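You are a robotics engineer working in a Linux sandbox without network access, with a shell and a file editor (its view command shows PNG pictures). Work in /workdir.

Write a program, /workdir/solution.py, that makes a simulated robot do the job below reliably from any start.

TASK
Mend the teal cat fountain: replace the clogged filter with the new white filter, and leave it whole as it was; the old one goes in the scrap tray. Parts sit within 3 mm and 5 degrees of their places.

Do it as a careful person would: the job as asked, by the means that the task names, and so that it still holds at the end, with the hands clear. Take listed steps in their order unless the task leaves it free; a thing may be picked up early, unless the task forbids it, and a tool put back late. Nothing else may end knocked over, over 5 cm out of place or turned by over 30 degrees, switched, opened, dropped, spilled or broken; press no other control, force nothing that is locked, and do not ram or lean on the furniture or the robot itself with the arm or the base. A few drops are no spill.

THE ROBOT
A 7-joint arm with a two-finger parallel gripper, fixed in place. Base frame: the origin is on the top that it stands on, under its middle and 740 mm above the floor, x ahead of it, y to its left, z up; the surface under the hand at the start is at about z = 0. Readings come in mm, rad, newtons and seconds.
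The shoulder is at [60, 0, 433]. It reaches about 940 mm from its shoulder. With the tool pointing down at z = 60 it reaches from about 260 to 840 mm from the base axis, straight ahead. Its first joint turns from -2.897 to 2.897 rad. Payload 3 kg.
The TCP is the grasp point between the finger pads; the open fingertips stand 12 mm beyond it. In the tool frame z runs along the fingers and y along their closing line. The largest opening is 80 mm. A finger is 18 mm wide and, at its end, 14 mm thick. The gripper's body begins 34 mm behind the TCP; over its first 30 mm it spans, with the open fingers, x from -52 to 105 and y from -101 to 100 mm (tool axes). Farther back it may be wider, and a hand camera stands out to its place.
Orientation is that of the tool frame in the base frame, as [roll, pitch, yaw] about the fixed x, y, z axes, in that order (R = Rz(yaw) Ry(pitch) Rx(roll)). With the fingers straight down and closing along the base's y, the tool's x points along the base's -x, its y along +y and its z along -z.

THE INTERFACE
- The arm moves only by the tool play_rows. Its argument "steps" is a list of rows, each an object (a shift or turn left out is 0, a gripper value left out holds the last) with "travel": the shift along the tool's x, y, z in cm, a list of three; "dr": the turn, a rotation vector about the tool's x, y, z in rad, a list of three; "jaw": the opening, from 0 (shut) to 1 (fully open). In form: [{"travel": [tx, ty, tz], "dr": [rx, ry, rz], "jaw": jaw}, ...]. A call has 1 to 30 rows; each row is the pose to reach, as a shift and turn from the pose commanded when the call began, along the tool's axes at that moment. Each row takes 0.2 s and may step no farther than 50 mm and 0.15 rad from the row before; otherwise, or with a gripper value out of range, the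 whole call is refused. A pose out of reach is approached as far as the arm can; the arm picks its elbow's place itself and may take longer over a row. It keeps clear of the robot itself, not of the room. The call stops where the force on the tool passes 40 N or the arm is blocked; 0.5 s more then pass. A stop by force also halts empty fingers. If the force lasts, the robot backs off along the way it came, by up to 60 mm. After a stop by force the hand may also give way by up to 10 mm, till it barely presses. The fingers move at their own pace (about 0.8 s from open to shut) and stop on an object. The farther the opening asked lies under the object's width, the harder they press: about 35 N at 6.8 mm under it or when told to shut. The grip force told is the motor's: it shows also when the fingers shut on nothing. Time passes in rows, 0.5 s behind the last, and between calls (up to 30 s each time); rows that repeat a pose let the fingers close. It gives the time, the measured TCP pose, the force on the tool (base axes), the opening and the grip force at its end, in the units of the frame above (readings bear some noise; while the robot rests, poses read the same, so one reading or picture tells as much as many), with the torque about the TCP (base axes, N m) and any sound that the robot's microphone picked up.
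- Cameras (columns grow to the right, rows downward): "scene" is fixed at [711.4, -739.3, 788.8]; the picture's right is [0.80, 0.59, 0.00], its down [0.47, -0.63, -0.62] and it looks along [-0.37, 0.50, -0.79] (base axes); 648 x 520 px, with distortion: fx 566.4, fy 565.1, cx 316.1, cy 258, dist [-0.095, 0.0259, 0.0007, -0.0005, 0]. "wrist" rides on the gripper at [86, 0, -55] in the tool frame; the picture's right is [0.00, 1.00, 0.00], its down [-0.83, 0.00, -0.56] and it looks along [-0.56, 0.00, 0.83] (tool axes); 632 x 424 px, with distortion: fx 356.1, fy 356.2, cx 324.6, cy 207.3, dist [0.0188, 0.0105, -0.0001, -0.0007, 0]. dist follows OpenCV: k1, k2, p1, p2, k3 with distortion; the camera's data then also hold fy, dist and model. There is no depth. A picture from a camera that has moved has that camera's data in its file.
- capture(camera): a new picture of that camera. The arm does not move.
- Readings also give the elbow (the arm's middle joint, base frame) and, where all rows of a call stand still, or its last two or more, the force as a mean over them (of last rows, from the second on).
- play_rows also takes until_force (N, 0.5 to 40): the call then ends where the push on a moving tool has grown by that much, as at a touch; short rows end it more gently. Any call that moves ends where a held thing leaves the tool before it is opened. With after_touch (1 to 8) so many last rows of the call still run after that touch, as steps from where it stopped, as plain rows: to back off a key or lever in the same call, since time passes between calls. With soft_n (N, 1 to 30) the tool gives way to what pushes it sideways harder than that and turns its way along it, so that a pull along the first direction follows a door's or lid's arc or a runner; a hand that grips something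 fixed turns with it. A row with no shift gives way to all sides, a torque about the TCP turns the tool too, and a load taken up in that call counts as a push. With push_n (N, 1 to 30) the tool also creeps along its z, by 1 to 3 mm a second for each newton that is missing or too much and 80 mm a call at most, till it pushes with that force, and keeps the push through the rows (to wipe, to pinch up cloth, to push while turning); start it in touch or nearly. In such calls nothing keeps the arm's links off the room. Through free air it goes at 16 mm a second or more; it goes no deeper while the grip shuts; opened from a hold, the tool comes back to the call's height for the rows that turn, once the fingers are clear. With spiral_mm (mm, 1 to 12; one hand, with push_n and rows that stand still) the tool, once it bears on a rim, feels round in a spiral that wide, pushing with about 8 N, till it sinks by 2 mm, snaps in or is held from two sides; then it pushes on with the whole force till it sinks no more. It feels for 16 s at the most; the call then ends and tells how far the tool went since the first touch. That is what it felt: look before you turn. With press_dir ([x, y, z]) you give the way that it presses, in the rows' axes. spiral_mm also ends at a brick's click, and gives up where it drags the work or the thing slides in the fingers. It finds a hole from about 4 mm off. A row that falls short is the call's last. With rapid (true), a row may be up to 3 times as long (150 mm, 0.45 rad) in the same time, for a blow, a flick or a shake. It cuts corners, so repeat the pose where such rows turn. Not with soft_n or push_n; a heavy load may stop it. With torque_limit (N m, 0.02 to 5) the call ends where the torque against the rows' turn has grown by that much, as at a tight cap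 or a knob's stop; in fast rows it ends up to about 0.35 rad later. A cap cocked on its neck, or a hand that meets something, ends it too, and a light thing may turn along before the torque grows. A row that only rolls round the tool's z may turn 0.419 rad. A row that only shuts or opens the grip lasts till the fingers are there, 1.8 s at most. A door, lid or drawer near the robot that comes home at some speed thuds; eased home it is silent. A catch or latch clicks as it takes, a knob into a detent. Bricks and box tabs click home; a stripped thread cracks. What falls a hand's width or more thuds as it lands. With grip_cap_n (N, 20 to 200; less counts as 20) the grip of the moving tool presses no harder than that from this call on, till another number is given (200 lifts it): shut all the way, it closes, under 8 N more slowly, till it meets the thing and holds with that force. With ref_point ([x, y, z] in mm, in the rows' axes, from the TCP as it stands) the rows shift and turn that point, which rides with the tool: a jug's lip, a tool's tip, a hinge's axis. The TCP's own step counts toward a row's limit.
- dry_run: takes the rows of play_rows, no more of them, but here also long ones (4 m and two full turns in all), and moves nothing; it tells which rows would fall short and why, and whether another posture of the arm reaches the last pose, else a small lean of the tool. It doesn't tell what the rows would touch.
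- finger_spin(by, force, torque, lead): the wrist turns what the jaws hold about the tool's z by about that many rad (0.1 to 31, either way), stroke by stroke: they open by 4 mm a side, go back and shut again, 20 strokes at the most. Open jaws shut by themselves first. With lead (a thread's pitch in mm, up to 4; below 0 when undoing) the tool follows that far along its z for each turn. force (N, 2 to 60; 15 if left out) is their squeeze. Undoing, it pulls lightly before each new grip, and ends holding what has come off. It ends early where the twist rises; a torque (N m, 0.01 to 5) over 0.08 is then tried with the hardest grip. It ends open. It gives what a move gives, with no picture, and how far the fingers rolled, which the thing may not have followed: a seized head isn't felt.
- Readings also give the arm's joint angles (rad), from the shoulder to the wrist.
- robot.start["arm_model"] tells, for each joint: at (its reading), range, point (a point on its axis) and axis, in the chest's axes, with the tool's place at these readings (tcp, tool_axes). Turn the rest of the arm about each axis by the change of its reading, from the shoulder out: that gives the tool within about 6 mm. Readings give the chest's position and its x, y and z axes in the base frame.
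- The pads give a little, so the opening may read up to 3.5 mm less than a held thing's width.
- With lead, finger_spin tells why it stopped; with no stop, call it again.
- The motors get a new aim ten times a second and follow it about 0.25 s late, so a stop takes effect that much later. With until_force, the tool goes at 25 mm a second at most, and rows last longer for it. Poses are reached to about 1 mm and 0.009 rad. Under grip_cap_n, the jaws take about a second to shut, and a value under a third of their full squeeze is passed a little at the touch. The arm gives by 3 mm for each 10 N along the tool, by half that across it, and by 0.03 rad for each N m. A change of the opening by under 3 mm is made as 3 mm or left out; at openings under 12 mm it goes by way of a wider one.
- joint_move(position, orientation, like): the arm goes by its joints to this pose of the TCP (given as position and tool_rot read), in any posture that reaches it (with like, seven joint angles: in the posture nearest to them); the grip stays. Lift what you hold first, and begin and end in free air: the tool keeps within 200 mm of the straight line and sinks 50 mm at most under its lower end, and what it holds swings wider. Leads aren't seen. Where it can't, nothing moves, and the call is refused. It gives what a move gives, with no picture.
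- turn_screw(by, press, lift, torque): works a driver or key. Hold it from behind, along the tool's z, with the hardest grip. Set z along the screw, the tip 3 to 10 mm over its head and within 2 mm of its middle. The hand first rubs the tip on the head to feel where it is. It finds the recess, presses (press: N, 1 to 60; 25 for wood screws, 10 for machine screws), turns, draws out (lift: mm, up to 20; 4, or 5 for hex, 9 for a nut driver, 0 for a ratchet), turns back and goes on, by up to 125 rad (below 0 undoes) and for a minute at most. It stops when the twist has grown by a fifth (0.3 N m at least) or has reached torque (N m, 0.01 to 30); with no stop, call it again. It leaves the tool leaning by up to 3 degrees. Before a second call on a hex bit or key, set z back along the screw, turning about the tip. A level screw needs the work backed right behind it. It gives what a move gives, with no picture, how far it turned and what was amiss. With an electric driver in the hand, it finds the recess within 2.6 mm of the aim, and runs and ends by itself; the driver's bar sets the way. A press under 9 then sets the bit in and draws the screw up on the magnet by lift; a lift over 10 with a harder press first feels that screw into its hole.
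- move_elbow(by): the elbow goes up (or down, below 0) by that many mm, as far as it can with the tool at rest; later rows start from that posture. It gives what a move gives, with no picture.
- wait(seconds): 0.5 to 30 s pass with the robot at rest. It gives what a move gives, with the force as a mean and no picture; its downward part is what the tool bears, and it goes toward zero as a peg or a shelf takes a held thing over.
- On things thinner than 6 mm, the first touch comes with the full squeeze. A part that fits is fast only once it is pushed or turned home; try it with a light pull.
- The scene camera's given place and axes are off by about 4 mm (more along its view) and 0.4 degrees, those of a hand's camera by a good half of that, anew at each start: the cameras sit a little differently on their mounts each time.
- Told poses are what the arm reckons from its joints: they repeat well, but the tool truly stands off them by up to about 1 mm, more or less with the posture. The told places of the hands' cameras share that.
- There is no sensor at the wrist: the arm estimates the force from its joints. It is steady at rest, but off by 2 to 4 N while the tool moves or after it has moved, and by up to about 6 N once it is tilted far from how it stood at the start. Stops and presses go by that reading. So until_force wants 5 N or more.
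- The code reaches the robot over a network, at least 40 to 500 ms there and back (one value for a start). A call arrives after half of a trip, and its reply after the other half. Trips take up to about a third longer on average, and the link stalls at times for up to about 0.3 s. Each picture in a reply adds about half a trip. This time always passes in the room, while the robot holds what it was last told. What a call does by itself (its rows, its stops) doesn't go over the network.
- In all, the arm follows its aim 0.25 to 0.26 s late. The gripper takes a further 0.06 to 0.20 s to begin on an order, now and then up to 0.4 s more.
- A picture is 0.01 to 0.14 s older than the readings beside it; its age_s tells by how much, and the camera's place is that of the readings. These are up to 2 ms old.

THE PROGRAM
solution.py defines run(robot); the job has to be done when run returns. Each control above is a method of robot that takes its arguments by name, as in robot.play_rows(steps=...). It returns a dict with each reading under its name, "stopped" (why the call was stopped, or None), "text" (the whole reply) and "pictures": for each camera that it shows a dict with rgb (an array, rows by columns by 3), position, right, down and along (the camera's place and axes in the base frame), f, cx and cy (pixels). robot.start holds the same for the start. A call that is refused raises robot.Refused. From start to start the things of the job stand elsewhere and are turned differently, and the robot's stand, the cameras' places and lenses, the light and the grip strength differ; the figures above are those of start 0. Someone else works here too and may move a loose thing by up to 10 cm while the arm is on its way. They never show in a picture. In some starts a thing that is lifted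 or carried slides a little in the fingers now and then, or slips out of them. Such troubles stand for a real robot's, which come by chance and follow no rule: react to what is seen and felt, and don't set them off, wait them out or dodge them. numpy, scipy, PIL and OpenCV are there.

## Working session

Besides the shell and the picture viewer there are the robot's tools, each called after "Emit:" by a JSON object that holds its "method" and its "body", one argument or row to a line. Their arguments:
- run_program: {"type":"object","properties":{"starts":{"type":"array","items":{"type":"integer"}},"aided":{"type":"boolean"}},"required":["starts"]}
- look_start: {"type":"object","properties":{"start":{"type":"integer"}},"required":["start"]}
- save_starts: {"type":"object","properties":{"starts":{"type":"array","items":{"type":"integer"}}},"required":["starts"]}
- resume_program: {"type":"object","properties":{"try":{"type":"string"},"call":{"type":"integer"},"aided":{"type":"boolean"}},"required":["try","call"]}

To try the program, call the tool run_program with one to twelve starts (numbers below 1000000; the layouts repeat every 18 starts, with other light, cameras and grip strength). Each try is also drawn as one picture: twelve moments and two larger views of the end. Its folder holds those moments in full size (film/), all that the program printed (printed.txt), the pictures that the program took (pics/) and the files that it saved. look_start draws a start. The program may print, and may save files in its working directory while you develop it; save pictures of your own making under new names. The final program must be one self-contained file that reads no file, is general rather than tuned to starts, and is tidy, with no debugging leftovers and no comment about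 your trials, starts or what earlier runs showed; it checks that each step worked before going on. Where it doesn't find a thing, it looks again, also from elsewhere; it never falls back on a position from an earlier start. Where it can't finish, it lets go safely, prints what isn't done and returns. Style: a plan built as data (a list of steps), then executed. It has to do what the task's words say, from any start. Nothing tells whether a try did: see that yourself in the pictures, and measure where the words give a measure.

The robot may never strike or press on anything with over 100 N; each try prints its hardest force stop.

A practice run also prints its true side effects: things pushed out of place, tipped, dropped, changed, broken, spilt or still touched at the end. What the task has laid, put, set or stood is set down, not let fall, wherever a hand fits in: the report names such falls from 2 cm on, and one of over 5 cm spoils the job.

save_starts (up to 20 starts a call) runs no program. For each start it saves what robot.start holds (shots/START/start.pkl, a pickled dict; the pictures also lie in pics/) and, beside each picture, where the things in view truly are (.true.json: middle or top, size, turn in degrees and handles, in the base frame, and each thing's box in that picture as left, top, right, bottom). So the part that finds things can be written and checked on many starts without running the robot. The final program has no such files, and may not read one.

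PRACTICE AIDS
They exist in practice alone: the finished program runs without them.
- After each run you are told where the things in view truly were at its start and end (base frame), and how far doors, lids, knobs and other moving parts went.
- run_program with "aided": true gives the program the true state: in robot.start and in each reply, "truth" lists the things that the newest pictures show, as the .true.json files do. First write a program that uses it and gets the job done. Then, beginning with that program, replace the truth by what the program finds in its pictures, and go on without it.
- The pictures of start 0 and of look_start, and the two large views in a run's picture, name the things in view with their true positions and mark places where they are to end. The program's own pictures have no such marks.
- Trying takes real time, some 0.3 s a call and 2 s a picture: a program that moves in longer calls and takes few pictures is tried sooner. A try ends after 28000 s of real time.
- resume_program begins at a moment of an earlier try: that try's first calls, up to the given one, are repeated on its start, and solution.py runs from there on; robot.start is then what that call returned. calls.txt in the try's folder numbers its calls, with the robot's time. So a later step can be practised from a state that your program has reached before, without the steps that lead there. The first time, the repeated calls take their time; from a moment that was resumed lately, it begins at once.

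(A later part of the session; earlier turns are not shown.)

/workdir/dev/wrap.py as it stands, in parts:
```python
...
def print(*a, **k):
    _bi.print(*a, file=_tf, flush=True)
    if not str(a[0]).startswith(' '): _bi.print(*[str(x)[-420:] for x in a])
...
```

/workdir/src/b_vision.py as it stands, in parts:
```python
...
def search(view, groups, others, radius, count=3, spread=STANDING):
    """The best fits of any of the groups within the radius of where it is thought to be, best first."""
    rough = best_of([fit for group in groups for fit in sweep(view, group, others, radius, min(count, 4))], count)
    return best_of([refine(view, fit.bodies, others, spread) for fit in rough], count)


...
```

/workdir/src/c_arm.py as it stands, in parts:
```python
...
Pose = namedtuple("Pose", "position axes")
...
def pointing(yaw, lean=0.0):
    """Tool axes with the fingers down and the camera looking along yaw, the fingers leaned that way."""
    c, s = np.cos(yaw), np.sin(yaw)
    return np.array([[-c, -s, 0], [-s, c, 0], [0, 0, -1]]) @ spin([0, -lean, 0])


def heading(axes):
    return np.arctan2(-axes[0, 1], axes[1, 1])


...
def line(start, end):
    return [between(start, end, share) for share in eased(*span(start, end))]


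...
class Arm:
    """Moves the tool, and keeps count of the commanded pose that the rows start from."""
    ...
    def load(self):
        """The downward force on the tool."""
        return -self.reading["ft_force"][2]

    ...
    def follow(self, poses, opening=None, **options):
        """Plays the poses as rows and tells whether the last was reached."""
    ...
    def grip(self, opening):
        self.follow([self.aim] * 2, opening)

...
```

Emit:
{"method": "resume_program", "body": {
  "try": "034_start10",
  "call": 54,
  "aided": true
}}

```text
start 10: the program ran to its end; ended at 154 s after 25 calls; force stops 0; side effects: cf riser is still touched; picture: runs/035_start10/film.png
truly, at the start (base frame, mm): cat fountain basin middle [266.0, 347.0, 32.0], turned -4.0 degrees; white filter middle [355.0, 635.0, 16.0], turned -43.0 degrees; drinking dish middle [266.0, 347.0, 85.0], turned -4.0 degrees; pump cover middle [266.0, 347.0, 27.0], turned -4.0 degrees; fountain spout middle [266.0, 347.0, 109.0], turned -4.0 degrees; scrap top [197.0, 765.0, 4.0], turned 26.0 degrees; leaflet middle [-72.0, 536.0, 133.0], turned 42.0 degrees; scrap tray middle [197.0, 765.0, 11.0], turned 26.0 degrees
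truly, at the end (base frame, mm): cat fountain basin middle [266.0, 348.0, 32.0], turned -4.0 degrees; white filter middle [355.0, 635.0, 16.0], turned -43.0 degrees; drinking dish middle [48.0, 372.0, 10.0], turned -5.0 degrees; pump cover middle [266.0, 348.0, 27.0], turned -4.0 degrees; riser pipe middle [266.0, 347.0, 78.0], turned -4.0 degrees; fountain spout middle [480.0, 420.0, 12.0], turned -3.0 degrees; scrap top [197.0, 765.0, 4.0], turned 26.0 degrees; leaflet middle [-72.0, 536.0, 133.0], turned 42.0 degrees; scrap tray middle [197.0, 765.0, 11.0], turned 26.0 degrees
[266.4, 347.7, 88.1] [-0.5, -1.3, -0.1]
1 0.0 [266.4, 347.7, 88.1] [0.1, -0.8, -2.5] [-0.03, -0.02, 0.13] 13.1  
1 0.0 [266.4, 347.7, 88.1] [0.1, -1.3, -5.8] [-0.02, -0.03, 0.14] 13.1  
1 0.0 [266.1, 347.6, 88.1] [-0.8, -1.2, -9.5] [0.0, -0.02, 0.07] 13.1  
1 0.0 [265.8, 347.9, 89.2] [-0.6, -0.8, -8.7] [0.0, -0.02, -0.01] 13.1  
1 0.0 [265.7, 347.7, 90.3] [-0.9, -1.6, -13.2] [0.04, -0.01, -0.01] 13.1  
1 0.0 [265.6, 347.8, 91.0] [-1.3, -1.2, -14.0] [0.0, -0.02, -0.1] 13.1  
1 0.0 [265.7, 347.7, 92.2] [-1.3, -1.7, -12.8] [0.07, -0.09, -0.15] 13.1  
1 0.0 [266.3, 347.9, 93.2] [-1.2, -1.5, -12.8] [0.07, -0.01, -0.1] 13.1  
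1 0.0 [266.4, 347.9, 94.2] [-1.1, -1.6, -12.6] [-0.01, -0.04, -0.08] 13.1  
1 0.0 [266.2, 347.9, 95.2] [-0.5, -1.5, -12.7] [0.14, -0.1, -0.11] 13.1  
-2 0.0 [266.1, 347.9, 93.0] [-0.2, -0.5, -12.0] [-0.06, 0.1, -0.07] 13.1  
-2 0.0 [265.8, 348.4, 91.2] [-0.5, -0.5, -12.3] [-0.01, -0.04, 0.13] 13.1  
-2 0.0 [265.6, 347.9, 89.2] [0.2, -0.5, -12.9] [0.0, -0.02, -0.01] 13.1  
-2 0.0 [265.7, 348.2, 88.0] [-1.2, -0.2, -9.7] [-0.18, -0.02, 0.09] 13.1  
-2 0.0 [265.7, 348.2, 88.0] [-1.1, -1.0, -3.3] [-0.17, -0.02, 0.1] 13.1  
2 0.0 [265.7, 348.2, 88.0] [-0.2, 0.4, -8.8] [-0.14, -0.07, 0.1] 13.1  
2 0.0 [265.9, 347.8, 89.5] [-1.1, -1.2, -13.2] [0.11, -0.08, -0.08] 13.1  
2 0.0 [266.1, 348.1, 91.9] [-1.0, -2.3, -13.9] [0.13, -0.16, -0.09] 13.1  
2 0.0 [265.8, 347.3, 96.5] [-1.3, -4.1, -13.9] [0.01, -0.05, -0.02] 13.1  
0 0.14 [265.7, 347.8, 96.8] [0.7, -2.1, -14.0] [0.04, 0.1, 0.06] 13.1  
0 -0.14 [265.9, 347.1, 96.5] [-1.9, -0.3, -13.7] [0.01, -0.08, -0.05] 13.1  
-2 0.0 [266.0, 347.5, 94.4] [-0.2, -0.2, -14.5] [-0.07, 0.06, 0.07] 13.1  
-2 0.0 [265.5, 347.4, 92.4] [-1.1, -0.9, -15.0] [-0.05, -0.02, 0.16] 13.1  
-2 0.0 [266.0, 347.8, 90.0] [-0.9, -1.3, -14.6] [0.02, 0.0, 0.07] 13.1  
-2 0.0 [265.8, 347.8, 88.5] [-0.4, 0.0, -10.4] [-0.19, 0.08, 0.18] 13.1
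```

```bash
cd /workdir && cat > solution.py <<'E'
def run(robot):
    def go(dz, turn=0.0, n=1, **kw):
        r = robot.play_rows(steps=[{"travel": [0, 0, -dz / 10], "dr": [0, 0, turn]}] * n, **kw)
        print(dz, turn, r["position"], r["ft_force"], r["ft_torque"], r["width"], r.get("heard", ""), r["stopped"] or "")
        return r
    print(robot.start["position"], robot.start["ft_force"])
    for k in range(12):
        go(0.5, n=2)
E
```

```text
(no output)
```

Emit:
{"method": "resume_program", "body": {
  "try": "034_start13",
  "call": 55,
  "aided": true
}}

```text
start 13: the program ran to its end; ended at 122 s after 12 calls; force stops 0; side effects: cf riser is still touched; picture: runs/036_start13/film.png
truly, at the start (base frame, mm): cat fountain basin middle [293.0, 363.0, 32.0], turned 18.0 degrees; white filter middle [487.0, 453.0, 16.0], turned -154.0 degrees; drinking dish middle [293.0, 363.0, 85.0], turned 18.0 degrees; pump cover middle [293.0, 363.0, 27.0], turned 18.0 degrees; fountain spout middle [293.0, 363.0, 109.0], turned 18.0 degrees; scrap top [393.0, 659.0, 4.0], turned 69.0 degrees; leaflet middle [49.0, 531.0, 133.0], turned 31.0 degrees; scrap tray middle [393.0, 659.0, 11.0], turned 69.0 degrees
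truly, at the end (base frame, mm): cat fountain basin middle [293.0, 363.0, 32.0], turned 18.0 degrees; white filter middle [487.0, 453.0, 16.0], turned -154.0 degrees; drinking dish middle [408.0, 180.0, 10.0], turned 17.0 degrees; pump cover middle [293.0, 363.0, 27.0], turned 18.0 degrees; riser pipe middle [293.0, 363.0, 83.0], turned 18.0 degrees; fountain spout middle [504.0, 276.0, 12.0], turned 18.0 degrees; scrap top [393.0, 659.0, 4.0], turned 69.0 degrees; leaflet middle [49.0, 531.0, 133.0], turned 31.0 degrees; scrap tray middle [393.0, 659.0, 11.0], turned 69.0 degrees
[293.1, 363.8, 89.1] [0.9, -0.2, 1.1]
0.5 0.0 [293.1, 363.8, 89.1] [0.9, -0.2, 1.1] [0.01, -0.11, 0.1] 13.3  
0.5 0.0 [293.1, 363.8, 89.1] [1.2, 0.3, -2.0] [0.02, -0.12, 0.1] 13.3  
0.5 0.0 [293.1, 363.8, 89.1] [1.1, 0.0, -2.1] [0.01, -0.11, 0.1] 13.3  
0.5 0.0 [293.2, 363.5, 91.1] [1.2, 0.0, 0.6] [-0.12, -0.05, 0.12] 13.3 pop 
0.5 0.0 [293.2, 363.5, 91.0] [1.2, 0.0, 0.6] [-0.13, -0.04, 0.12] 13.3  
0.5 0.0 [293.3, 363.5, 92.1] [1.3, 0.3, -0.3] [-0.01, -0.03, 0.06] 13.3  
0.5 0.0 [293.3, 363.5, 92.0] [1.3, 0.3, -0.4] [0.0, -0.03, 0.06] 13.3  
0.5 0.0 [293.2, 363.4, 93.0] [1.0, 0.5, 0.2] [0.01, 0.03, 0.02] 13.3  
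0.5 0.0 [293.2, 363.4, 93.0] [1.0, 0.5, 0.2] [0.01, 0.03, 0.02] 13.3  
0.5 0.0 [293.2, 363.6, 93.8] [0.7, 0.3, 0.4] [-0.02, 0.0, 0.02] 13.3  
0.5 0.0 [293.0, 363.7, 94.7] [0.4, 0.6, 0.9] [-0.1, -0.06, -0.02] 13.3  
0.5 0.0 [293.0, 363.6, 94.6] [0.4, 0.6, 0.9] [-0.1, -0.06, -0.02] 13.3
```

```bash
cd /workdir && cat > solution.py <<'E'
class Done(Exception): pass
def run(robot):
    def rows(name, R, jaw=None, **kw):
        steps = [{"travel": [0, 0, -dz / 10], "dr": list(dr)} for dz, dr in R]
        if jaw is not None: steps[0]["jaw"] = jaw
        r = robot.play_rows(steps=steps, **kw)
        print(name, r["position"], r["ft_force"], r["ft_torque"], r["width"], r.get("heard", ""), r["stopped"] or "")
        if "pop" in str(r.get("heard", "")): raise Done
        return r
    Z = (0, 0, 0)
    def test():
        r = rows("  pull", [(z, Z) for z in (2, 4, 6, 6, 6)])
        if r["ft_force"][2] > -6: raise Done
        rows("  back", [(-z, Z) for z in (2, 4, 6, 6)])
    try:
        rows("twist", [(0, (0, 0, a)) for a in (.1, .2, .1, 0, -.1, -.2, -.1, 0, 0)]); test()
        rows("push", [(z, Z) for z in (-1, -2, -3, -4, -4, 0, 0)]); test()
        rows("open", [(0, Z)] * 3, 0.3); rows("close", [(0, Z)] * 3, 0); test()
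        rows("rock", [(2.5, (a, b, 0)) for a, b in ((0, 0), (.02, 0), (0, .02), (-.02, 0), (0, -.02), (.02, 0), (0, 0))] + [(0, Z)] * 2); test()
        rows("jerk", [(20, Z), (20, Z), (20, Z)], rapid=True)
        rows("back", [(-z, Z) for z in (5, 10, 14, 17, 20, 20)])
    except Done:
        print("free")
E
```

```text
(no output)
```

Emit:
{"method": "resume_program", "body": {
  "try": "034_start10",
  "call": 54,
  "aided": true
}}

```text
start 10: the program ran to its end; ended at 152 s after 15 calls; force stops 0; side effects: cf riser is still touched; picture: runs/037_start10/film.png
truly, at the start (base frame, mm): cat fountain basin middle [266.0, 347.0, 32.0], turned -4.0 degrees; white filter middle [355.0, 635.0, 16.0], turned -43.0 degrees; drinking dish middle [266.0, 347.0, 85.0], turned -4.0 degrees; pump cover middle [266.0, 347.0, 27.0], turned -4.0 degrees; fountain spout middle [266.0, 347.0, 109.0], turned -4.0 degrees; scrap top [197.0, 765.0, 4.0], turned 26.0 degrees; leaflet middle [-72.0, 536.0, 133.0], turned 42.0 degrees; scrap tray middle [197.0, 765.0, 11.0], turned 26.0 degrees
truly, at the end (base frame, mm): cat fountain basin middle [265.0, 347.0, 32.0], turned -6.0 degrees; white filter middle [355.0, 635.0, 16.0], turned -43.0 degrees; drinking dish middle [48.0, 372.0, 10.0], turned -5.0 degrees; pump cover middle [265.0, 347.0, 27.0], turned -6.0 degrees; riser pipe middle [266.0, 347.0, 78.0], turned -10.0 degrees; fountain spout middle [480.0, 420.0, 12.0], turned -3.0 degrees; scrap top [197.0, 765.0, 4.0], turned 26.0 degrees; leaflet middle [-72.0, 536.0, 133.0], turned 42.0 degrees; scrap tray middle [197.0, 765.0, 11.0], turned 26.0 degrees
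twist [266.4, 347.7, 88.1] [-1.2, -1.8, 1.9] [0.03, -0.1, 0.11] 13.0  
  pull [265.8, 348.3, 90.1] [-1.0, -1.3, -12.8] [0.07, -0.03, -0.02] 13.0  
  back [265.9, 348.1, 88.1] [-3.2, -2.8, 0.0] [-0.05, -0.06, 0.18] 13.0  
push [266.0, 348.2, 88.1] [-3.6, -3.0, 1.1] [0.0, -0.06, 0.19] 13.0  
  pull [265.6, 348.2, 90.1] [-0.4, -0.1, -12.1] [-0.18, -0.06, -0.01] 13.0  
  back [266.2, 347.9, 88.0] [-2.2, -3.4, -0.2] [-0.04, -0.12, 0.15] 13.0  
open [266.1, 348.1, 88.0] [0.9, -1.6, 1.0] [0.15, -0.06, 0.02] 24.0  
close [266.1, 348.0, 87.9] [1.0, -1.5, 1.1] [0.15, -0.04, 0.05] 13.0  
  pull [265.7, 347.7, 90.0] [-1.5, -1.3, -13.4] [0.14, -0.15, -0.08] 13.0  
  back [265.4, 347.7, 88.0] [-3.1, -3.6, -1.4] [-0.06, -0.04, 0.05] 13.0  
rock [265.8, 348.2, 88.2] [-1.9, -2.9, -0.5] [-0.02, -0.04, 0.02] 13.0  
  pull [265.9, 347.6, 90.2] [0.0, -0.6, -15.1] [-0.14, 0.08, 0.04] 13.0  
  back [265.9, 348.0, 88.1] [-2.8, -2.8, -2.7] [-0.09, -0.1, 0.19] 13.0  
jerk [265.3, 347.7, 108.4] [-1.3, -1.6, -13.4] [0.11, -0.07, -0.01] 13.0  
back [266.1, 347.7, 88.5] [-0.5, -2.0, -13.8] [0.06, 0.09, 0.17] 13.0
```

```bash
cd /workdir && python - <<'E'
import pickle
log=pickle.load(open('runs/034_start10/log.pkl','rb'))
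for i,(c,kw,o) in enumerate(log[:56]):
    if o.get('heard'): print(i,o['heard'])
    if c=='capture' and i>20: print(i,[(t['name'],t['centre'],t.get('yaw'),t.get('tilt')) for t in o['truth'] if 'riser' in t['name'] or 'cover' in t['name']])
E
cat > solution.py <<'E'
class Done(Exception): pass
def run(robot):
    def rows(name, R, jaw=None, **kw):
        steps = [{"travel": [0, 0, -dz / 10], "dr": list(dr)} for dz, dr in R]
        if jaw is not None: steps[0]["jaw"] = jaw
        r = robot.play_rows(steps=steps, **kw)
        print(name, r["position"], r["ft_force"], r["ft_torque"], r["width"], r.get("heard", ""), r["stopped"] or "")
        if "pop" in str(r.get("heard", "")): raise Done
        return r
    def see():
        o = robot.capture(camera="wrist")
        print("   ", [(t['name'][:5], t['centre'], t.get('yaw'), t.get('tilt')) for t in o['truth'] if 'riser' in t['name'] or 'cover' in t['name'] or 'basin' in t['name']])
    Z = (0, 0, 0)
    def test():
        r = rows("  pull", [(z, Z) for z in (2, 4, 6, 6, 6)])
        if r["ft_force"][2] > -6: raise Done
        rows("  back", [(-z, Z) for z in (2, 4, 6, 6)])
    try:
        see()
        rows("twist", [(0, (0, 0, a)) for a in (.1, .2, .3, .4, .5, .5)]); see(); test()
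        rows("twist", [(0, (0, 0, -a)) for a in (.1, .2, .3, .4, .5, .5)]); see()
        for s in (1, -1):
            rows("rock", [(1, (s * a, 0, 0)) for a in (.02, .04, .06, .08, .08)], ref_point=[0, 0, 35]); see()
            rows("unrock", [(-1, (-s * a, 0, 0)) for a in (.02, .04, .06, .08, .08)], ref_point=[0, 0, 35])
            test()
        rows("push", [(z, Z) for z in (-2, -4, -6, -8, -10, -10, -5, 0, 0)]); test()
    except Done:
        print("free")
E
```

```text
15 pop
21 [('pump cover', [266.0, 347.0, 27.0], -4.0, 0)]
23 [('pump cover', [266.0, 347.0, 27.0], -4.0, 0), ('riser pipe', [266.0, 347.0, 77.0], -4.0, 0)]
34 [('pump cover', [266.0, 347.0, 27.0], -4.0, 0), ('riser pipe', [266.0, 347.0, 77.0], -4.0, 0)]
37 [('pump cover', [266.0, 347.0, 27.0], -4.0, 0), ('riser pipe', [266.0, 347.0, 77.0], -4.0, 0)]
44 [('pump cover', [266.0, 347.0, 27.0], -4.0, 0)]
48 [('pump cover', [266.0, 347.0, 27.0], -4.0, 0)]
50 [('pump cover', [266.0, 347.0, 27.0], -4.0, 0), ('riser pipe', [266.0, 347.0, 77.0], -4.0, 0)]
```

Emit:
{"method": "resume_program", "body": {
  "try": "034_start10",
  "call": 54,
  "aided": true
}}

```text
start 10: the program ran to its end; ended at 154 s after 20 calls; force stops 0; side effects: cf riser is still touched; picture: runs/038_start10/film.png
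truly, at the start (base frame, mm): cat fountain basin middle [266.0, 347.0, 32.0], turned -4.0 degrees; white filter middle [355.0, 635.0, 16.0], turned -43.0 degrees; drinking dish middle [266.0, 347.0, 85.0], turned -4.0 degrees; pump cover middle [266.0, 347.0, 27.0], turned -4.0 degrees; fountain spout middle [266.0, 347.0, 109.0], turned -4.0 degrees; scrap top [197.0, 765.0, 4.0], turned 26.0 degrees; leaflet middle [-72.0, 536.0, 133.0], turned 42.0 degrees; scrap tray middle [197.0, 765.0, 11.0], turned 26.0 degrees
truly, at the end (base frame, mm): cat fountain basin middle [265.0, 346.0, 32.0], turned -5.0 degrees; white filter middle [355.0, 635.0, 16.0], turned -43.0 degrees; drinking dish middle [48.0, 372.0, 10.0], turned -5.0 degrees; pump cover middle [265.0, 346.0, 27.0], turned -5.0 degrees; riser pipe middle [265.0, 346.0, 77.0], turned -5.0 degrees; fountain spout middle [480.0, 420.0, 12.0], turned -3.0 degrees; scrap top [197.0, 765.0, 4.0], turned 26.0 degrees; leaflet middle [-72.0, 536.0, 133.0], turned 42.0 degrees; scrap tray middle [197.0, 765.0, 11.0], turned 26.0 degrees
    [('cat f', [266.0, 347.0, 32.0], -4.0, 0), ('pump ', [266.0, 347.0, 27.0], -4.0, 0), ('riser', [266.0, 347.0, 77.0], -4.0, 0)]
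twist [266.9, 347.7, 88.1] [0.4, -2.8, 3.4] [0.07, 0.0, 0.05] 13.0  
    [('cat f', [266.0, 347.0, 32.0], -4.0, 0), ('pump ', [266.0, 347.0, 27.0], -4.0, 0), ('riser', [266.0, 347.0, 77.0], -15.0, 0)]
  pull [265.9, 347.8, 90.1] [-1.0, -1.7, -11.3] [0.14, -0.01, -0.12] 13.0  
  back [265.9, 348.3, 88.2] [-1.7, -4.3, 0.9] [-0.01, 0.2, 0.06] 13.0  
twist [266.0, 349.1, 88.2] [-2.0, -0.4, -1.8] [0.19, -0.02, -0.02] 13.1  
    [('cat f', [265.0, 348.0, 32.0], -4.0, 0), ('pump ', [265.0, 348.0, 27.0], -4.0, 0), ('riser', [265.0, 348.0, 77.0], -3.0, 0)]
rock [264.4, 349.6, 89.5] [3.1, -2.3, -2.1] [0.26, 0.62, 0.08] 13.3  
    [('cat f', [264.0, 348.0, 33.0], -4.0, 1), ('pump ', [265.0, 348.0, 28.0], -4.0, 1), ('riser', [264.0, 348.0, 79.0], -3.0, 1)]
unrock [265.9, 348.4, 88.3] [0.4, -0.4, 0.3] [0.07, -0.08, -0.01] 13.1  
  pull [266.0, 348.0, 90.1] [0.1, -1.2, -13.2] [0.14, 0.07, 0.15] 13.1  
  back [265.7, 348.1, 88.5] [-1.6, -4.1, -0.1] [0.14, 0.1, 0.07] 13.1  
rock [267.3, 347.8, 89.5] [-5.3, 1.4, -0.2] [-0.42, -0.46, 0.0] 13.3  
    [('cat f', [266.0, 347.0, 33.0], -4.0, 1), ('pump ', [266.0, 347.0, 28.0], -4.0, 1), ('riser', [266.0, 347.0, 79.0], -4.0, 1)]
unrock [266.3, 349.0, 88.4] [-2.2, 1.0, -1.6] [0.18, -0.06, 0.06] 13.1  
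  pull [265.8, 348.2, 90.4] [-0.2, -2.1, -13.7] [0.09, -0.05, -0.13] 13.1  
  back [266.2, 348.3, 88.4] [-2.1, -4.4, -3.6] [0.07, 0.04, 0.15] 13.1  
push [266.2, 348.4, 88.4] [-1.7, -4.2, -2.4] [0.08, 0.01, 0.15] 13.1  
  pull [265.8, 348.5, 90.5] [-1.3, -1.4, -14.4] [0.08, -0.14, 0.02] 13.1  
  back [266.2, 347.6, 88.3] [-3.7, -3.9, -2.0] [0.04, -0.08, 0.14] 13.1
```

```bash
cd /workdir && cat src/a_head.py src/b_vision.py src/c_arm.py > solution.py && cat >> solution.py <<'E'

def run(robot):
    arm = Arm.__new__(Arm); arm.robot, arm.reading, arm.heard = robot, robot.start, ""
    arm.shoulder = np.array([60, 0, 433.]); arm.aim = arm.pose
    ax = pointing(heading(arm.aim.axes))
    def to(*p):
        arm.follow(line(arm.aim, Pose(np.array(p, float), ax))); r = arm.reading
        print(p, r["position"], r["ft_force"], r["width"], r.get("heard", ""), r["stopped"] or "")
    to(265.8, 347.6, 178); to(48, 372, 178); to(48, 372, 30); to(48, 372, 16); arm.grip(47); to(48, 372, 150)
    to(265.9, 347.7, 150); arm.grip(37); to(265.9, 347.7, 100); to(265.9, 347.7, 88.3)
    for w in (16.3, 11.3, 0): arm.grip(w)
    for z in (88.3, 90, 92, 94, 88.3): to(265.9, 347.7, z)
E
```

```text
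(no output)
```

Emit:
{"method": "resume_program", "body": {
  "try": "034_start10",
  "call": 28,
  "aided": true
}}

```text
start 10: the program ran to its end; ended at 100 s after 18 calls; force stops 0; side effects: cf riser is still touched; picture: runs/039_start10/film.png
truly, at the start (base frame, mm): cat fountain basin middle [266.0, 347.0, 32.0], turned -4.0 degrees; white filter middle [355.0, 635.0, 16.0], turned -43.0 degrees; drinking dish middle [266.0, 347.0, 85.0], turned -4.0 degrees; pump cover middle [266.0, 347.0, 27.0], turned -4.0 degrees; fountain spout middle [266.0, 347.0, 109.0], turned -4.0 degrees; scrap top [197.0, 765.0, 4.0], turned 26.0 degrees; leaflet middle [-72.0, 536.0, 133.0], turned 42.0 degrees; scrap tray middle [197.0, 765.0, 11.0], turned 26.0 degrees
truly, at the end (base frame, mm): cat fountain basin middle [265.0, 348.0, 32.0], turned -4.0 degrees; white filter middle [355.0, 635.0, 16.0], turned -43.0 degrees; drinking dish middle [48.0, 371.0, 10.0], turned -3.0 degrees; pump cover middle [265.0, 348.0, 27.0], turned -4.0 degrees; riser pipe middle [265.0, 348.0, 77.0], turned -3.0 degrees; fountain spout middle [480.0, 420.0, 12.0], turned -3.0 degrees; scrap top [197.0, 765.0, 4.0], turned 26.0 degrees; leaflet middle [-72.0, 536.0, 133.0], turned 42.0 degrees; scrap tray middle [197.0, 765.0, 11.0], turned 26.0 degrees
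(265.8, 347.6, 178) [266.2, 347.0, 178.0] [-0.1, -1.5, -1.3] 33.0  
(48, 372, 178) [47.5, 371.9, 178.5] [0.6, -0.9, -1.1] 33.0  
(48, 372, 30) [48.5, 371.3, 29.7] [-1.3, -1.1, 0.8] 33.0  
(48, 372, 16) [48.2, 371.3, 16.2] [-0.7, 0.0, 0.2] 33.0  
(48, 372, 150) [47.9, 371.8, 150.1] [0.0, 0.1, 0.5] 46.7  
(265.9, 347.7, 150) [265.6, 347.4, 150.6] [-2.1, -1.5, 0.8] 46.7  
(265.9, 347.7, 100) [265.8, 347.4, 99.7] [-0.5, 0.4, 0.7] 36.8  
(265.9, 347.7, 88.3) [265.5, 347.7, 88.4] [-0.5, -0.2, -0.6] 36.8  
(265.9, 347.7, 88.3) [266.0, 347.5, 88.5] [0.2, -0.5, -0.3] 13.1  
(265.9, 347.7, 90) [266.0, 347.5, 88.5] [0.2, -0.3, -3.2] 13.1  
(265.9, 347.7, 92) [265.8, 347.4, 88.5] [-0.4, -0.3, -13.1] 13.1  
(265.9, 347.7, 94) [265.6, 347.7, 90.5] [0.7, -0.4, -13.5] 13.1  
(265.9, 347.7, 88.3) [265.6, 348.1, 88.3] [-0.9, 0.3, -7.4] 13.1
```

```bash
cd /workdir && ls -d runs/*start10 runs/*start28 runs/*start46; for r in runs/0[0-3]*_start10 runs/*start28; do echo == $r; grep -A14 'STEP take off the riser' $r/trace.txt 2>/dev/null | grep -E 'until_force|n6|riser' | cut -c1-210; done; python - <<'E'
import glob,re
out=[]
for r in sorted(glob.glob('/workdir/runs/0[23]*_start*')):
    try: T=open(r+'/trace.txt').read().split('\n')
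    except: continue
    step=None
    for i,l in enumerate(T):
        if l.startswith(' STEP'): step=l[6:]; first=True
        if step=='take off the riser pipe' and ' n6  p' in l and first and ' n2  p' in T[i-1]:
            g=lambda l,k:[float(x) for x in re.search(k+r' \[([^\]]*)\]',l).group(1).replace(',',' ').split()]
            out.append((g(T[i-1],' p')[2],re.search(r' w (\S+)',l).group(1),r.split('/')[-1],'pop' in l)); first=False
print(sorted(out))
E
```

```text
runs/014_start10
runs/021_start10
runs/022_start10
runs/023_start28
runs/031_start28
runs/033_start10
runs/034_start10
runs/035_start10
runs/037_start10
runs/038_start10
runs/039_start10
== runs/014_start10
== runs/021_start10
== runs/022_start10
 STEP take off the riser pipe
    plan_grip riser pipe [265.8 347.5  46.9] tilt 0.0 head 0 {'height': 42.0, 'rise': 0.0, 'slant': 0.0, 'yaw': 1.06, 'lean': 0.0} 0.0s
    search n1 r6 riser pipe [265.9 347.5  46.8] tilt 0.1 head -105 col 0.96 [0.68, 0.68, 0.48] 0.1s
  #36 t93  n11 {'until_force': 6} p [265.8, 347.7, 88.8] rot [3.14, 0.0, -2.08] q [ 1.3  0.5 -0.1  2.6  0.7  0.1 -0.6] F [-0.2 -1.8  2.4] w 36.8  
  #40 t99  n6  p [265.8, 347.6, 97.1] rot [-3.14, -0.0, -2.09] q [ 1.4  0.5 -0.2  2.6  0.7  0.1 -0.5] F [-0.3 -2.7  0. ] w 13.1  {'heard': 'pop'}
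    measure_held HELD riser pipe [-0.2 -0.  41.8] lean -0.2 agree 0.63 0.5s
== runs/033_start10
== runs/034_start10
 STEP take off the riser pipe
    plan_grip riser pipe [266.  347.6  46.9] tilt 0.0 head 0 {'height': 42.0, 'back': 0.0, 'slant': 0.0, 'yaw': 1.06, 'lean': 0.0} 0.1s
    search n1 r6 riser pipe [265.8 347.7  46.6] tilt 0.1 head 33 col 0.96 [0.7, 0.7, 0.53] 0.1s
  #51 t120  n11 {'until_force': 6} p [266.1, 347.5, 88.0] rot [3.14, 0.0, -2.09] q [ 1.3  0.5 -0.1  2.6  0.7  0.1 -0.6] F [-0.1  0.1 -0.9] w 37.3  
  #55 t126  n6  p [265.9, 348.2, 91.9] rot [3.14, -0.0, -2.09] q [ 1.3  0.5 -0.1  2.6  0.7  0.1 -0.5] F [ -1.1  -0.6 -13.8] w 13.1  
While trying to take off the riser pipe: the arm did not get there (out of reach).
== runs/035_start10
== runs/037_start10
== runs/038_start10
== runs/039_start10
== runs/023_start28
 STEP take off the riser pipe
    plan_grip riser pipe [265.3 347.   46.9] tilt 0.0 head 0 {'height': 42.0, 'rise': 0.0, 'slant': 0.0, 'yaw': 1.06, 'lean': 0.0} 0.0s
    search n1 r6 riser pipe [265.6 347.3  46.9] tilt 0.1 head 5 col 0.96 [0.63, 0.63, 0.63] 0.1s
  #37 t92  n11 {'until_force': 6} p [265.8, 346.6, 89.0] rot [3.14, -0.0, -2.08] q [ 0.8  0.5  0.1  2.6 -0.6  0.1  0.4] F [0.3 0.  1.9] w 37.0  
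  #41 t98  n6  p [265.7, 346.9, 97.2] rot [3.14, -0.0, -2.08] q [ 0.8  0.5  0.1  2.6 -0.5  0.1  0.4] F [-0.1 -0.5 -1.2] w 13.4  {'heard': 'pop'}
    measure_held HELD riser pipe [ 0.4  0.4 40.9] lean -0.0 agree 0.56 0.4s
== runs/031_start28
 STEP take off the riser pipe
    plan_grip riser pipe [265.3 347.2  46.9] tilt 0.0 head 0 {'height': 42.0, 'back': 0.0, 'slant': 0.0, 'yaw': 1.06, 'lean': 0.0} 0.1s
    search n1 r6 riser pipe [265.4 347.1  46.9] tilt 0.0 head -144 col 0.97 [0.64, 0.64, 0.64] 0.1s
  #37 t91  n11 {'until_force': 6} p [265.4, 346.8, 88.5] rot [-3.14, 0.0, -2.09] q [ 0.8  0.5  0.1  2.6 -0.6  0.1  0.4] F [0.2 1.2 2.1] w 37.0  
  #41 t97  n6  p [265.5, 346.9, 96.3] rot [-3.14, 0.0, -2.09] q [ 0.8  0.5  0.1  2.6 -0.6  0.1  0.4] F [ 0.2 -0.4 -1.7] w 13.4  {'heard': 'pop'}
    measure_held HELD riser pipe [ 0.8  0.2 41.6] lean 0.2 agree 0.58 0.4s
[(87.9, '13.0', '022_start17', True), (88.0, '13.1', '034_start10', False), (88.2, '13.0', '034_start3', True), (88.3, '13.2', '034_start5', True), (88.5, '12.8', '031_start24', True), (88.5, '13.2', '022_start7', True), (88.6, '13.1', '034_start9', True), (88.6, '13.3', '031_start22', True), (88.6, '13.3', '032_start41', True), (88.7, '13.0', '023_start19', True), (88.7, '13.2', '031_start27', True), (88.7, '13.5', '032_start27', False), (88.8, '13.3', '023_start22', True), (88.8, '13.3', '034_start2', True), (88.8, '13.4', '031_start20', True), (88.9, '12.9', '031_start29', True), (88.9, '12.9', '032_start38', True), (88.9, '13.1', '031_start21', True), (88.9, '13.1', '032_start40', True), (88.9, '13.2', '032_start45', True), (88.9, '13.3', '022_start1', True), (88.9, '13.4', '023_start28', True), (88.9, '13.4', '031_start28', True), (89.0, '13.0', '032_start42', True), (89.0, '13.1', '022_start10', True), (89.0,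 '13.3', '022_start6', True), (89.0, '13.3', '034_start6', True), (89.1, '12.9', '031_start32', True), (89.1, '12.9', '034_start4', True), (89.1, '13.0', '022_start15', True), (89.1, '13.0', '022_start3', True), (89.1, '13.0', '023_start29', True), (89.1, '13.0', '031_start19', True), (89.1, '13.1', '031_start23', True), (89.1, '13.1', '032_start21', True), (89.1, '13.2', '022_start5', True), (89.1, '13.3', '032_start43', True), (89.2, '12.8', '032_start24', True), (89.2, '13.3', '034_start13', True), (89.3, '13.0', '034_start15', True), (89.3, '13.5', '023_start27', True), (89.4, '12.8', '023_start24', True), (89.4, '13.3', '022_start16', True), (89.4, '13.3', '022_start2', True), (89.4, '13.3', '031_start25', True), (89.5, '12.9', '023_start32', True), (89.5, '13.2', '034_start27', True), (89.5, '13.2', '034_start7', True), (89.6, '13.1', '023_start23', True), (89.6, '13.3', '022_start8', True), (89.6, '13.3', '032_start25', True), (89.7, '12.9', '034_start0', True), (89.8, '12.9', '022_start0', True), (90.2, '13.1', '023_start21', True), (90.3, '13.3', '031_start26', True)]ls: cannot access 'runs/*start46': No such file or directory
```

```bash
cd /workdir && cat src/a_head.py src/b_vision.py src/c_arm.py > solution.py && cat >> solution.py <<'E'

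def run(robot):
    arm = Arm.__new__(Arm); arm.robot, arm.reading, arm.heard = robot, robot.start, ""
    arm.shoulder = np.array([60, 0, 433.]); arm.aim = arm.pose
    h = heading(arm.aim.axes)
    def to(z, yaw=0):
        arm.follow(line(arm.aim, Pose(np.array([265.9, 347.7, z]), pointing(h + yaw)))); r = arm.reading
        print(z, yaw, r["position"], r["ft_force"], r["width"], r.get("heard", ""), r["stopped"] or "")
    for z, yaw in ((89, 0), (90, 0), (92, 0), (96, 0), (92, 0.4), (92, 1.2)):
        arm.grip(30); to(z, yaw)
        for w in (16.3, 11.3, 0): arm.grip(w)
        to(z + 5, yaw)
        if 'pop' in arm.heard: return
        to(z, yaw)
E
```

```text
(no output)
```

Emit:
{"method": "resume_program", "body": {
  "try": "034_start10",
  "call": 54,
  "aided": true
}}

```text
start 10: the program ran to its end; ended at 188 s after 42 calls; force stops 0; side effects: cf riser is still touched; picture: runs/040_start10/film.png
truly, at the start (base frame, mm): cat fountain basin middle [266.0, 347.0, 32.0], turned -4.0 degrees; white filter middle [355.0, 635.0, 16.0], turned -43.0 degrees; drinking dish middle [266.0, 347.0, 85.0], turned -4.0 degrees; pump cover middle [266.0, 347.0, 27.0], turned -4.0 degrees; fountain spout middle [266.0, 347.0, 109.0], turned -4.0 degrees; scrap top [197.0, 765.0, 4.0], turned 26.0 degrees; leaflet middle [-72.0, 536.0, 133.0], turned 42.0 degrees; scrap tray middle [197.0, 765.0, 11.0], turned 26.0 degrees
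truly, at the end (base frame, mm): cat fountain basin middle [267.0, 349.0, 32.0], turned -3.0 degrees; white filter middle [355.0, 635.0, 16.0], turned -43.0 degrees; drinking dish middle [48.0, 372.0, 10.0], turned -5.0 degrees; pump cover middle [267.0, 349.0, 27.0], turned -3.0 degrees; riser pipe middle [267.0, 349.0, 77.0], turned -3.0 degrees; fountain spout middle [480.0, 420.0, 12.0], turned -3.0 degrees; scrap top [197.0, 765.0, 4.0], turned 26.0 degrees; leaflet middle [-72.0, 536.0, 133.0], turned 42.0 degrees; scrap tray middle [197.0, 765.0, 11.0], turned 26.0 degrees
89 0 [265.1, 347.5, 89.0] [-0.1, -1.6, 1.1] 30.1  
94 0 [265.4, 348.1, 89.8] [0.2, -2.3, -13.0] 13.1  
89 0 [266.1, 348.0, 89.6] [1.1, 0.0, -12.9] 13.1  
90 0 [266.2, 347.4, 94.3] [-1.1, -1.4, 0.5] 30.1  
95 0 [266.2, 347.5, 94.3] [-0.7, -1.3, 0.4] 13.1  
90 0 [266.2, 347.6, 94.3] [-2.4, -4.3, 8.8] 13.1  
92 0 [265.3, 347.6, 87.8] [0.2, -1.7, 0.1] 30.1  
97 0 [265.4, 348.1, 92.3] [0.8, -0.8, -13.8] 13.1  
92 0 [266.4, 347.5, 96.7] [-0.1, -1.9, -14.5] 13.1  
96 0 [266.4, 347.4, 96.7] [-0.3, -1.9, -0.8] 30.1  
101 0 [264.9, 347.7, 97.2] [0.0, -2.9, -12.6] 13.1  
96 0 [265.1, 347.9, 96.7] [-5.4, -5.0, -0.8] 13.1  
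92 0.4 [266.5, 348.0, 92.2] [1.2, -1.5, 1.6] 30.1  
97 0.4 [265.3, 347.7, 92.9] [1.2, -1.2, -13.8] 13.1  
92 0.4 [266.3, 347.9, 92.8] [0.3, -1.8, -13.6] 13.1  
92 1.2 [266.4, 347.9, 96.1] [0.4, -1.0, -1.4] 30.1  
97 1.2 [267.3, 348.2, 96.4] [5.7, 3.4, -0.7] 13.0  
92 1.2 [267.3, 348.2, 96.4] [3.5, 0.1, 9.3] 13.0
```

```bash
cd /workdir && for r in 022 033 034; do echo == $r; sed -n '/STEP take off the spout/,/STEP take off the riser/p' runs/${r}_start10/trace.txt | grep -E '^  #' | grep -v pic | head -19 | cut -c1-200 | sed 's/ rot \[[^]]*\]//'; done; grep -A14 'STEP take off the riser' runs/032_start27/trace.txt | cut -c1-200
```

```text
== 022
  #8 t31  n17  p [265.9, 347.6, 161.0] q [ 1.6  0.3 -0.4  2.7  0.4  0.3 -0.3] F [-0.2 -1.   1.2] w 55.0  
  #10 t35  n11 {'until_force': 6} p [265.8, 348.0, 110.1] q [ 1.4  0.4 -0.2  2.6  0.6  0.1 -0.5] F [-0.2 -2.1  1.5] w 55.0  
  #11 t37  n2  p [265.5, 347.9, 110.0] q [ 1.4  0.4 -0.2  2.6  0.6  0.1 -0.5] F [ 0.  -0.9  1.8] w 33.9  
  #12 t38  n2  p [266.2, 347.6, 110.1] q [ 1.4  0.4 -0.2  2.6  0.6  0.1 -0.5] F [-0.1 -1.4  2.5] w 31.0  
  #13 t40  n2  p [266.1, 347.6, 110.0] q [ 1.4  0.4 -0.2  2.6  0.6  0.1 -0.5] F [ 1.8 -0.6  1.8] w 30.7  
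  #14 t42  n6  p [265.6, 347.6, 118.0] q [ 1.4  0.4 -0.2  2.6  0.6  0.2 -0.5] F [-0.9 -0.4  0.3] w 30.7  {'heard': 'pop'}
  #15 t49  n19  p [456.0, 516.0, 38.2] q [ 1.2  1.  -0.3  1.7  0.5  0.6 -0.4] F [ 0.5 -1.4  1.4] w 30.7  
  #17 t53  n13 {'until_force': 6} p [456.8, 516.7, 13.3] q [ 1.2  1.1 -0.3  1.6  0.5  0.5 -0.4] F [-0.9 -0.8  2.1] w 30.7 stopped in row 13: touch 
  #18 t55  n2  p [456.6, 516.7, 13.2] q [ 1.2  1.1 -0.3  1.6  0.5  0.5 -0.4] F [-1.1 -0.5  2.1] w 44.8  
  #19 t56  n3  p [455.6, 516.3, 63.7] q [ 1.2  0.9 -0.3  1.7  0.5  0.6 -0.4] F [-0.4  0.3  0.3] w 44.8  
  #21 t61  n15  p [265.8, 347.4, 140.9] q [ 1.5  0.3 -0.3  2.7  0.5  0.2 -0.4] F [-1.3 -1.1  1. ] w 56.8  
  #23 t65  n11 {'until_force': 6} p [266.0, 347.6, 90.7] q [ 1.3  0.5 -0.1  2.6  0.7  0.1 -0.5] F [-0.8 -1.5  0.7] w 56.8  
  #24 t66  n2  p [265.9, 347.5, 90.6] q [ 1.3  0.5 -0.1  2.6  0.7  0.1 -0.5] F [-0.9 -1.4  0.5] w 35.8  
  #25 t68  n2  p [265.9, 347.4, 90.6] q [ 1.3  0.5 -0.1  2.6  0.7  0.1 -0.5] F [-1.  -1.5  0.5] w 33.1  
  #26 t69  n2  p [265.9, 347.4, 90.6] q [ 1.3  0.5 -0.1  2.6  0.7  0.1 -0.5] F [-1.  -1.6  0.6] w 33.0  
  #27 t71  n6  p [265.7, 347.2, 98.3] q [ 1.3  0.5 -0.1  2.6  0.7  0.1 -0.5] F [-1.1 -2.2  1.5] w 33.0  
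  #28 t76  n19  p [503.4, 396.1, 40.3] q [ 1.1  0.9 -0.4  1.9  0.7  0.5 -0.3] F [-1.8 -2.4 -0.6] w 33.0  
  #30 t82  n12 {'until_force': 6} p [503.6, 395.5, 15.8] q [ 1.1  1.  -0.3  1.8  0.7  0.4 -0.3] F [ 0.7 -0.3  1.1] w 32.8 stopped in row 12: touch 
  #31 t83  n2  p [503.7, 395.6, 15.8] q [ 1.1  1.  -0.3  1.8  0.7  0.4 -0.3] F [ 0.6 -0.3  2.2] w 46.7  
== 033
  #9 t33  n17  p [265.6, 347.6, 160.8] q [ 1.6  0.3 -0.4  2.7  0.4  0.3 -0.3] F [-0.6 -0.5  1.8] w 55.0  
  #11 t37  n12 {'until_force': 6} p [265.8, 348.1, 109.8] q [ 1.4  0.4 -0.2  2.6  0.6  0.1 -0.5] F [-1.5 -1.7 -0.4] w 55.0  
  #12 t39  n2  p [265.7, 348.0, 109.9] q [ 1.4  0.4 -0.2  2.6  0.6  0.1 -0.5] F [-1.5 -1.5 -0.1] w 33.9  
  #13 t40  n2  p [266.3, 347.8, 110.0] q [ 1.4  0.4 -0.2  2.6  0.6  0.1 -0.5] F [-1.2 -2.1 -0.7] w 31.0  
  #14 t42  n2  p [266.3, 347.8, 110.0] q [ 1.4  0.4 -0.2  2.6  0.6  0.1 -0.5] F [-1.2 -1.9 -0.8] w 30.7  
  #15 t44  n6  p [266.1, 348.0, 118.2] q [ 1.4  0.4 -0.2  2.6  0.6  0.2 -0.5] F [-0.1  0.1 -1.1] w 30.7  {'heard': 'pop'}
  #16 t50  n18  p [479.9, 420.0, 39.3] q [ 1.1  0.9 -0.3  1.9  0.6  0.4 -0.6] F [-0.4 -0.6  0.3] w 30.7  
  #18 t55  n13 {'until_force': 6} p [480.3, 420.2, 13.3] q [ 1.1  1.  -0.3  1.8  0.6  0.4 -0.7] F [-1.5 -4.1  1.4] w 30.7 stopped in row 13: touch 
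  #19 t56  n2  p [480.3, 420.2, 13.2] q [ 1.1  1.  -0.3  1.8  0.6  0.4 -0.7] F [-1.4 -3.9  1.1] w 44.8  
  #20 t57  n3  p [480.5, 420.8, 63.8] q [ 1.1  0.8 -0.3  1.9  0.5  0.5 -0.6] F [-2.1 -1.7 -0.1] w 44.8  
  #22 t62  n14  p [265.4, 348.2, 140.2] q [ 1.5  0.3 -0.3  2.7  0.5  0.2 -0.4] F [-1.4 -0.7  0. ] w 56.8  
  #24 t66  n11 {'until_force': 6} p [266.2, 347.6, 90.2] q [ 1.3  0.5 -0.1  2.6  0.7  0.1 -0.6] F [-2.   0.1 -0.5] w 56.8  
  #25 t68  n2  p [266.1, 347.4, 90.2] q [ 1.3  0.5 -0.1  2.6  0.7  0.1 -0.6] F [-2.  -0.1 -0.5] w 35.8  
  #26 t69  n2  p [266.1, 347.5, 90.2] q [ 1.3  0.5 -0.1  2.6  0.7  0.1 -0.6] F [-1.9 -0.1 -0.6] w 33.1  
  #27 t70  n2  p [266.1, 347.5, 90.2] q [ 1.3  0.5 -0.1  2.6  0.7  0.1 -0.6] F [-2.   0.  -0.7] w 33.0  
  #28 t72  n6  p [265.6, 347.9, 98.1] q [ 1.3  0.5 -0.2  2.6  0.7  0.1 -0.5] F [-1.  -1.3 -0.7] w 33.0  
  #29 t75  n7  p [215.8, 353.2, 178.7] q [ 1.7  0.1 -0.5  2.8  0.3  0.3 -0.1] F [ 0.4 -0.3 -0.3] w 33.0  
  #30 t76  n2  p [216.0, 353.2, 178.6] q [ 1.7  0.1 -0.5  2.8  0.3  0.3 -0.1] F [0.3 0.1 0.5] w 45.0  
  #31 t78  n3  p [216.0, 353.2, 178.6] q [ 1.7  0.1 -0.5  2.8  0.3  0.3 -0.1] F [0.2 0.1 0.4] w 45.0  
== 034
  #9 t32  n17  p [265.4, 347.6, 160.3] q [ 1.5  0.3 -0.4  2.7  0.4  0.2 -0.3] F [-0.6 -0.7  1.9] w 55.0  
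  #11 t36  n12 {'until_force': 6} p [266.2, 348.6, 109.9] q [ 1.4  0.4 -0.2  2.6  0.7  0.1 -0.5] F [ 0.4 -1.1  0.4] w 55.0  
  #12 t38  n2  p [266.2, 348.6, 109.9] q [ 1.4  0.4 -0.2  2.6  0.7  0.1 -0.5] F [ 0.6 -0.8  0.5] w 33.9  
  #13 t39  n2  p [266.6, 348.4, 109.9] q [ 1.4  0.4 -0.2  2.6  0.7  0.1 -0.5] F [ 0.2 -0.4  0.7] w 31.0  
  #14 t41  n2  p [266.6, 348.4, 109.9] q [ 1.4  0.4 -0.2  2.6  0.7  0.1 -0.5] F [ 0.2 -0.3  0.7] w 30.7  
  #15 t43  n6  p [266.8, 348.0, 117.0] q [ 1.4  0.4 -0.2  2.6  0.6  0.2 -0.5] F [-1.1 -0.1  1.5] w 30.7  {'heard': 'pop'}
  #16 t49  n18  p [480.0, 420.7, 39.7] q [ 1.1  0.9 -0.3  1.9  0.5  0.4 -0.6] F [-0.1 -2.4  2.1] w 30.7  
  #18 t54  n13 {'until_force': 6} p [480.4, 421.1, 13.3] q [ 1.1  1.  -0.3  1.8  0.6  0.4 -0.6] F [-1.1 -0.3  1.2] w 30.7 stopped in row 13: touch 
  #19 t55  n2  p [480.4, 421.1, 13.2] q [ 1.1  1.  -0.3  1.8  0.6  0.4 -0.6] F [-1.2 -0.1  0.7] w 44.8  
  #20 t56  n3  p [480.3, 421.5, 63.4] q [ 1.1  0.8 -0.3  1.9  0.5  0.5 -0.6] F [ 0.3 -0.2  0.3] w 44.8  
  #22 t61  n14  p [265.4, 347.5, 140.4] q [ 1.5  0.3 -0.3  2.7  0.5  0.2 -0.4] F [-1.9 -1.9  1.2] w 56.8  
  #24 t65  n11 {'until_force': 6} p [265.9, 347.7, 90.6] q [ 1.3  0.5 -0.1  2.6  0.6  0.1 -0.5] F [-0.6 -1.7  0.5] w 56.8  
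  #25 t66  n2  p [265.8, 347.6, 90.6] q [ 1.3  0.5 -0.1  2.6  0.6  0.1 -0.5] F [-0.7 -1.9  0.6] w 35.8  
  #26 t68  n2  p [265.8, 347.6, 90.6] q [ 1.3  0.5 -0.1  2.6  0.6  0.1 -0.5] F [-0.7 -1.5  0.4] w 33.1  
  #27 t69  n2  p [265.8, 347.6, 90.6] q [ 1.3  0.5 -0.1  2.6  0.6  0.1 -0.5] F [-0.5 -1.7  0.2] w 33.0  
  #28 t72  n6  p [265.8, 348.1, 98.3] q [ 1.3  0.5 -0.1  2.6  0.6  0.1 -0.5] F [-1.2 -1.9  1.1] w 33.0  
  #29 t74  n7  p [221.5, 352.6, 178.6] q [ 1.7  0.2 -0.5  2.7  0.3  0.3 -0.1] F [-1.   0.2  0.4] w 33.0  
  #30 t75  n2  p [221.5, 352.6, 178.4] q [ 1.7  0.2 -0.5  2.7  0.3  0.3 -0.1] F [-0.7  0.   1.3] w 45.0  
  #31 t76  n3  p [221.5, 352.5, 178.3] q [ 1.7  0.2 -0.5  2.7  0.3  0.3 -0.1] F [-0.9  0.1  1.2] w 45.0  
 STEP take off the riser pipe
    plan_grip riser pipe [352.3  -1.3  46.9] tilt 0.0 head 0 {'height': 42.0, 'back': 0.0, 'slant': 0.0, 'yaw': -0.0, 'lean': 0.0} 0.1s
  #50 t116  n19  p [351.6, -2.4, 139.1] rot [3.14, 0.0, -3.14] q [ 0.4  0.2 -0.1  2.9  0.9  0.  -0.7] F [ 0.4 -2.7 -0.5] w 37.8  
  #51 pic wrist
    search n1 r20 basin [352.2  -1.3   0.2] tilt 0.0 head -81 col 0.71 [0.62, 0.62, 0.62] 0.4s
    search n1 r6 riser pipe [352.3  -1.4  47. ] tilt 0.1 head -150 col 0.99 [0.68, 0.68, 0.52] 0.1s
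  #52 t120  n11 {'until_force': 6} p [351.8, -2.5, 88.7] rot [3.14, 0.0, -3.14] q [ 0.1  0.5  0.1  2.7  1.9 -0.1 -1.6] F [ 0.8 -2.  -0.1] w 37.8  
  #53 t121  n2  p [351.8, -2.6, 88.8] rot [3.14, 0.0, -3.14] q [ 0.1  0.5  0.1  2.7  1.9 -0.1 -1.6] F [ 0.9 -2.  -0.1] w 16.8  
  #54 t122  n2  p [351.9, -2.0, 88.7] rot [3.14, 0.0, -3.14] q [ 0.1  0.5  0.1  2.7  1.9 -0.1 -1.6] F [0.5 0.4 0.3] w 13.5  {'heard': 'pop'}
  #55 t123  n2  p [351.9, -2.1, 88.7] rot [3.13, 0.0, -3.14] q [ 0.1  0.5  0.1  2.7  1.9 -0.1 -1.6] F [0.5 0.2 0.1] w 13.5  
  #56 t125  n6  p [352.0, -2.1, 97.0] rot [3.14, 0.0, -3.14] q [ 0.   0.4  0.3  2.7  1.8 -0.1 -1.6] F [ 0.6 -2.4 -0.1] w 13.5  
    free_spot (array([744. , 107.9,   0. ]), np.float64(0.0)) 0.0s
  #57 t130  n22  p [744.3, 106.5, 65.7] rot [3.14, 0.0, 3.14] q [ 0.5  1.1 -0.3  1.5  0.5  0.7 -0.1] F [ 0.3 -0.7 -0.1] w 13.5  
  #58 t132  n1  p [743.4, 107.3, 65.7] rot [3.14, 0.0, 3.14] q [ 0.5  1.1 -0.3  1.5  0.5  0.7 -0.1] F [-0.2 -1.1 -0.3] w 13.5  
  #59 pic wrist
```

```bash
cd /workdir && cat src/a_head.py src/b_vision.py src/c_arm.py > solution.py && cat >> solution.py <<'E'

def run(robot):
    arm = Arm.__new__(Arm); arm.robot, arm.reading, arm.heard = robot, robot.start, ""
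    arm.shoulder = np.array([60, 0, 433.]); arm.aim = arm.pose
    ax = pointing(1.06)
    def to(*p, say=False):
        arm.follow(line(arm.aim, Pose(np.array(p, float), ax))); r = arm.reading
        if say or r.get("heard"): print(p, r["position"], r["ft_force"], r["width"], r.get("heard", ""), r["stopped"] or "")
    def shut(w):
        for o in (w + 3, w - 2, 0):
            arm.grip(o)
            if arm.reading.get("heard"): print("shut", o, arm.reading["heard"])
    X, Y = 266.0, 347.6
    if arm.aim.position[0] < 300:
        to(X, Y, 160); arm.grip(55); to(X, Y, 110.9); shut(31); to(X, Y, 118, say=True); to(X, Y, 160); to(480, 420, 160); to(480, 420, 14); arm.grip(45)
    to(480, 420, 160); to(X, Y, 160); arm.grip(56); to(X, Y, 90.8); shut(33)
    to(X, Y, 178); to(48, 372, 178); to(48, 372, 30); to(48, 372, 16); arm.grip(47); to(48, 372, 150)
    to(X, Y, 150); arm.grip(37); to(X, Y, 100); to(X, Y, 88.9); shut(13.3)
    for z in (90, 91, 92, 93): to(X, Y, z, say=True)
E
```

```text
(no output)
```

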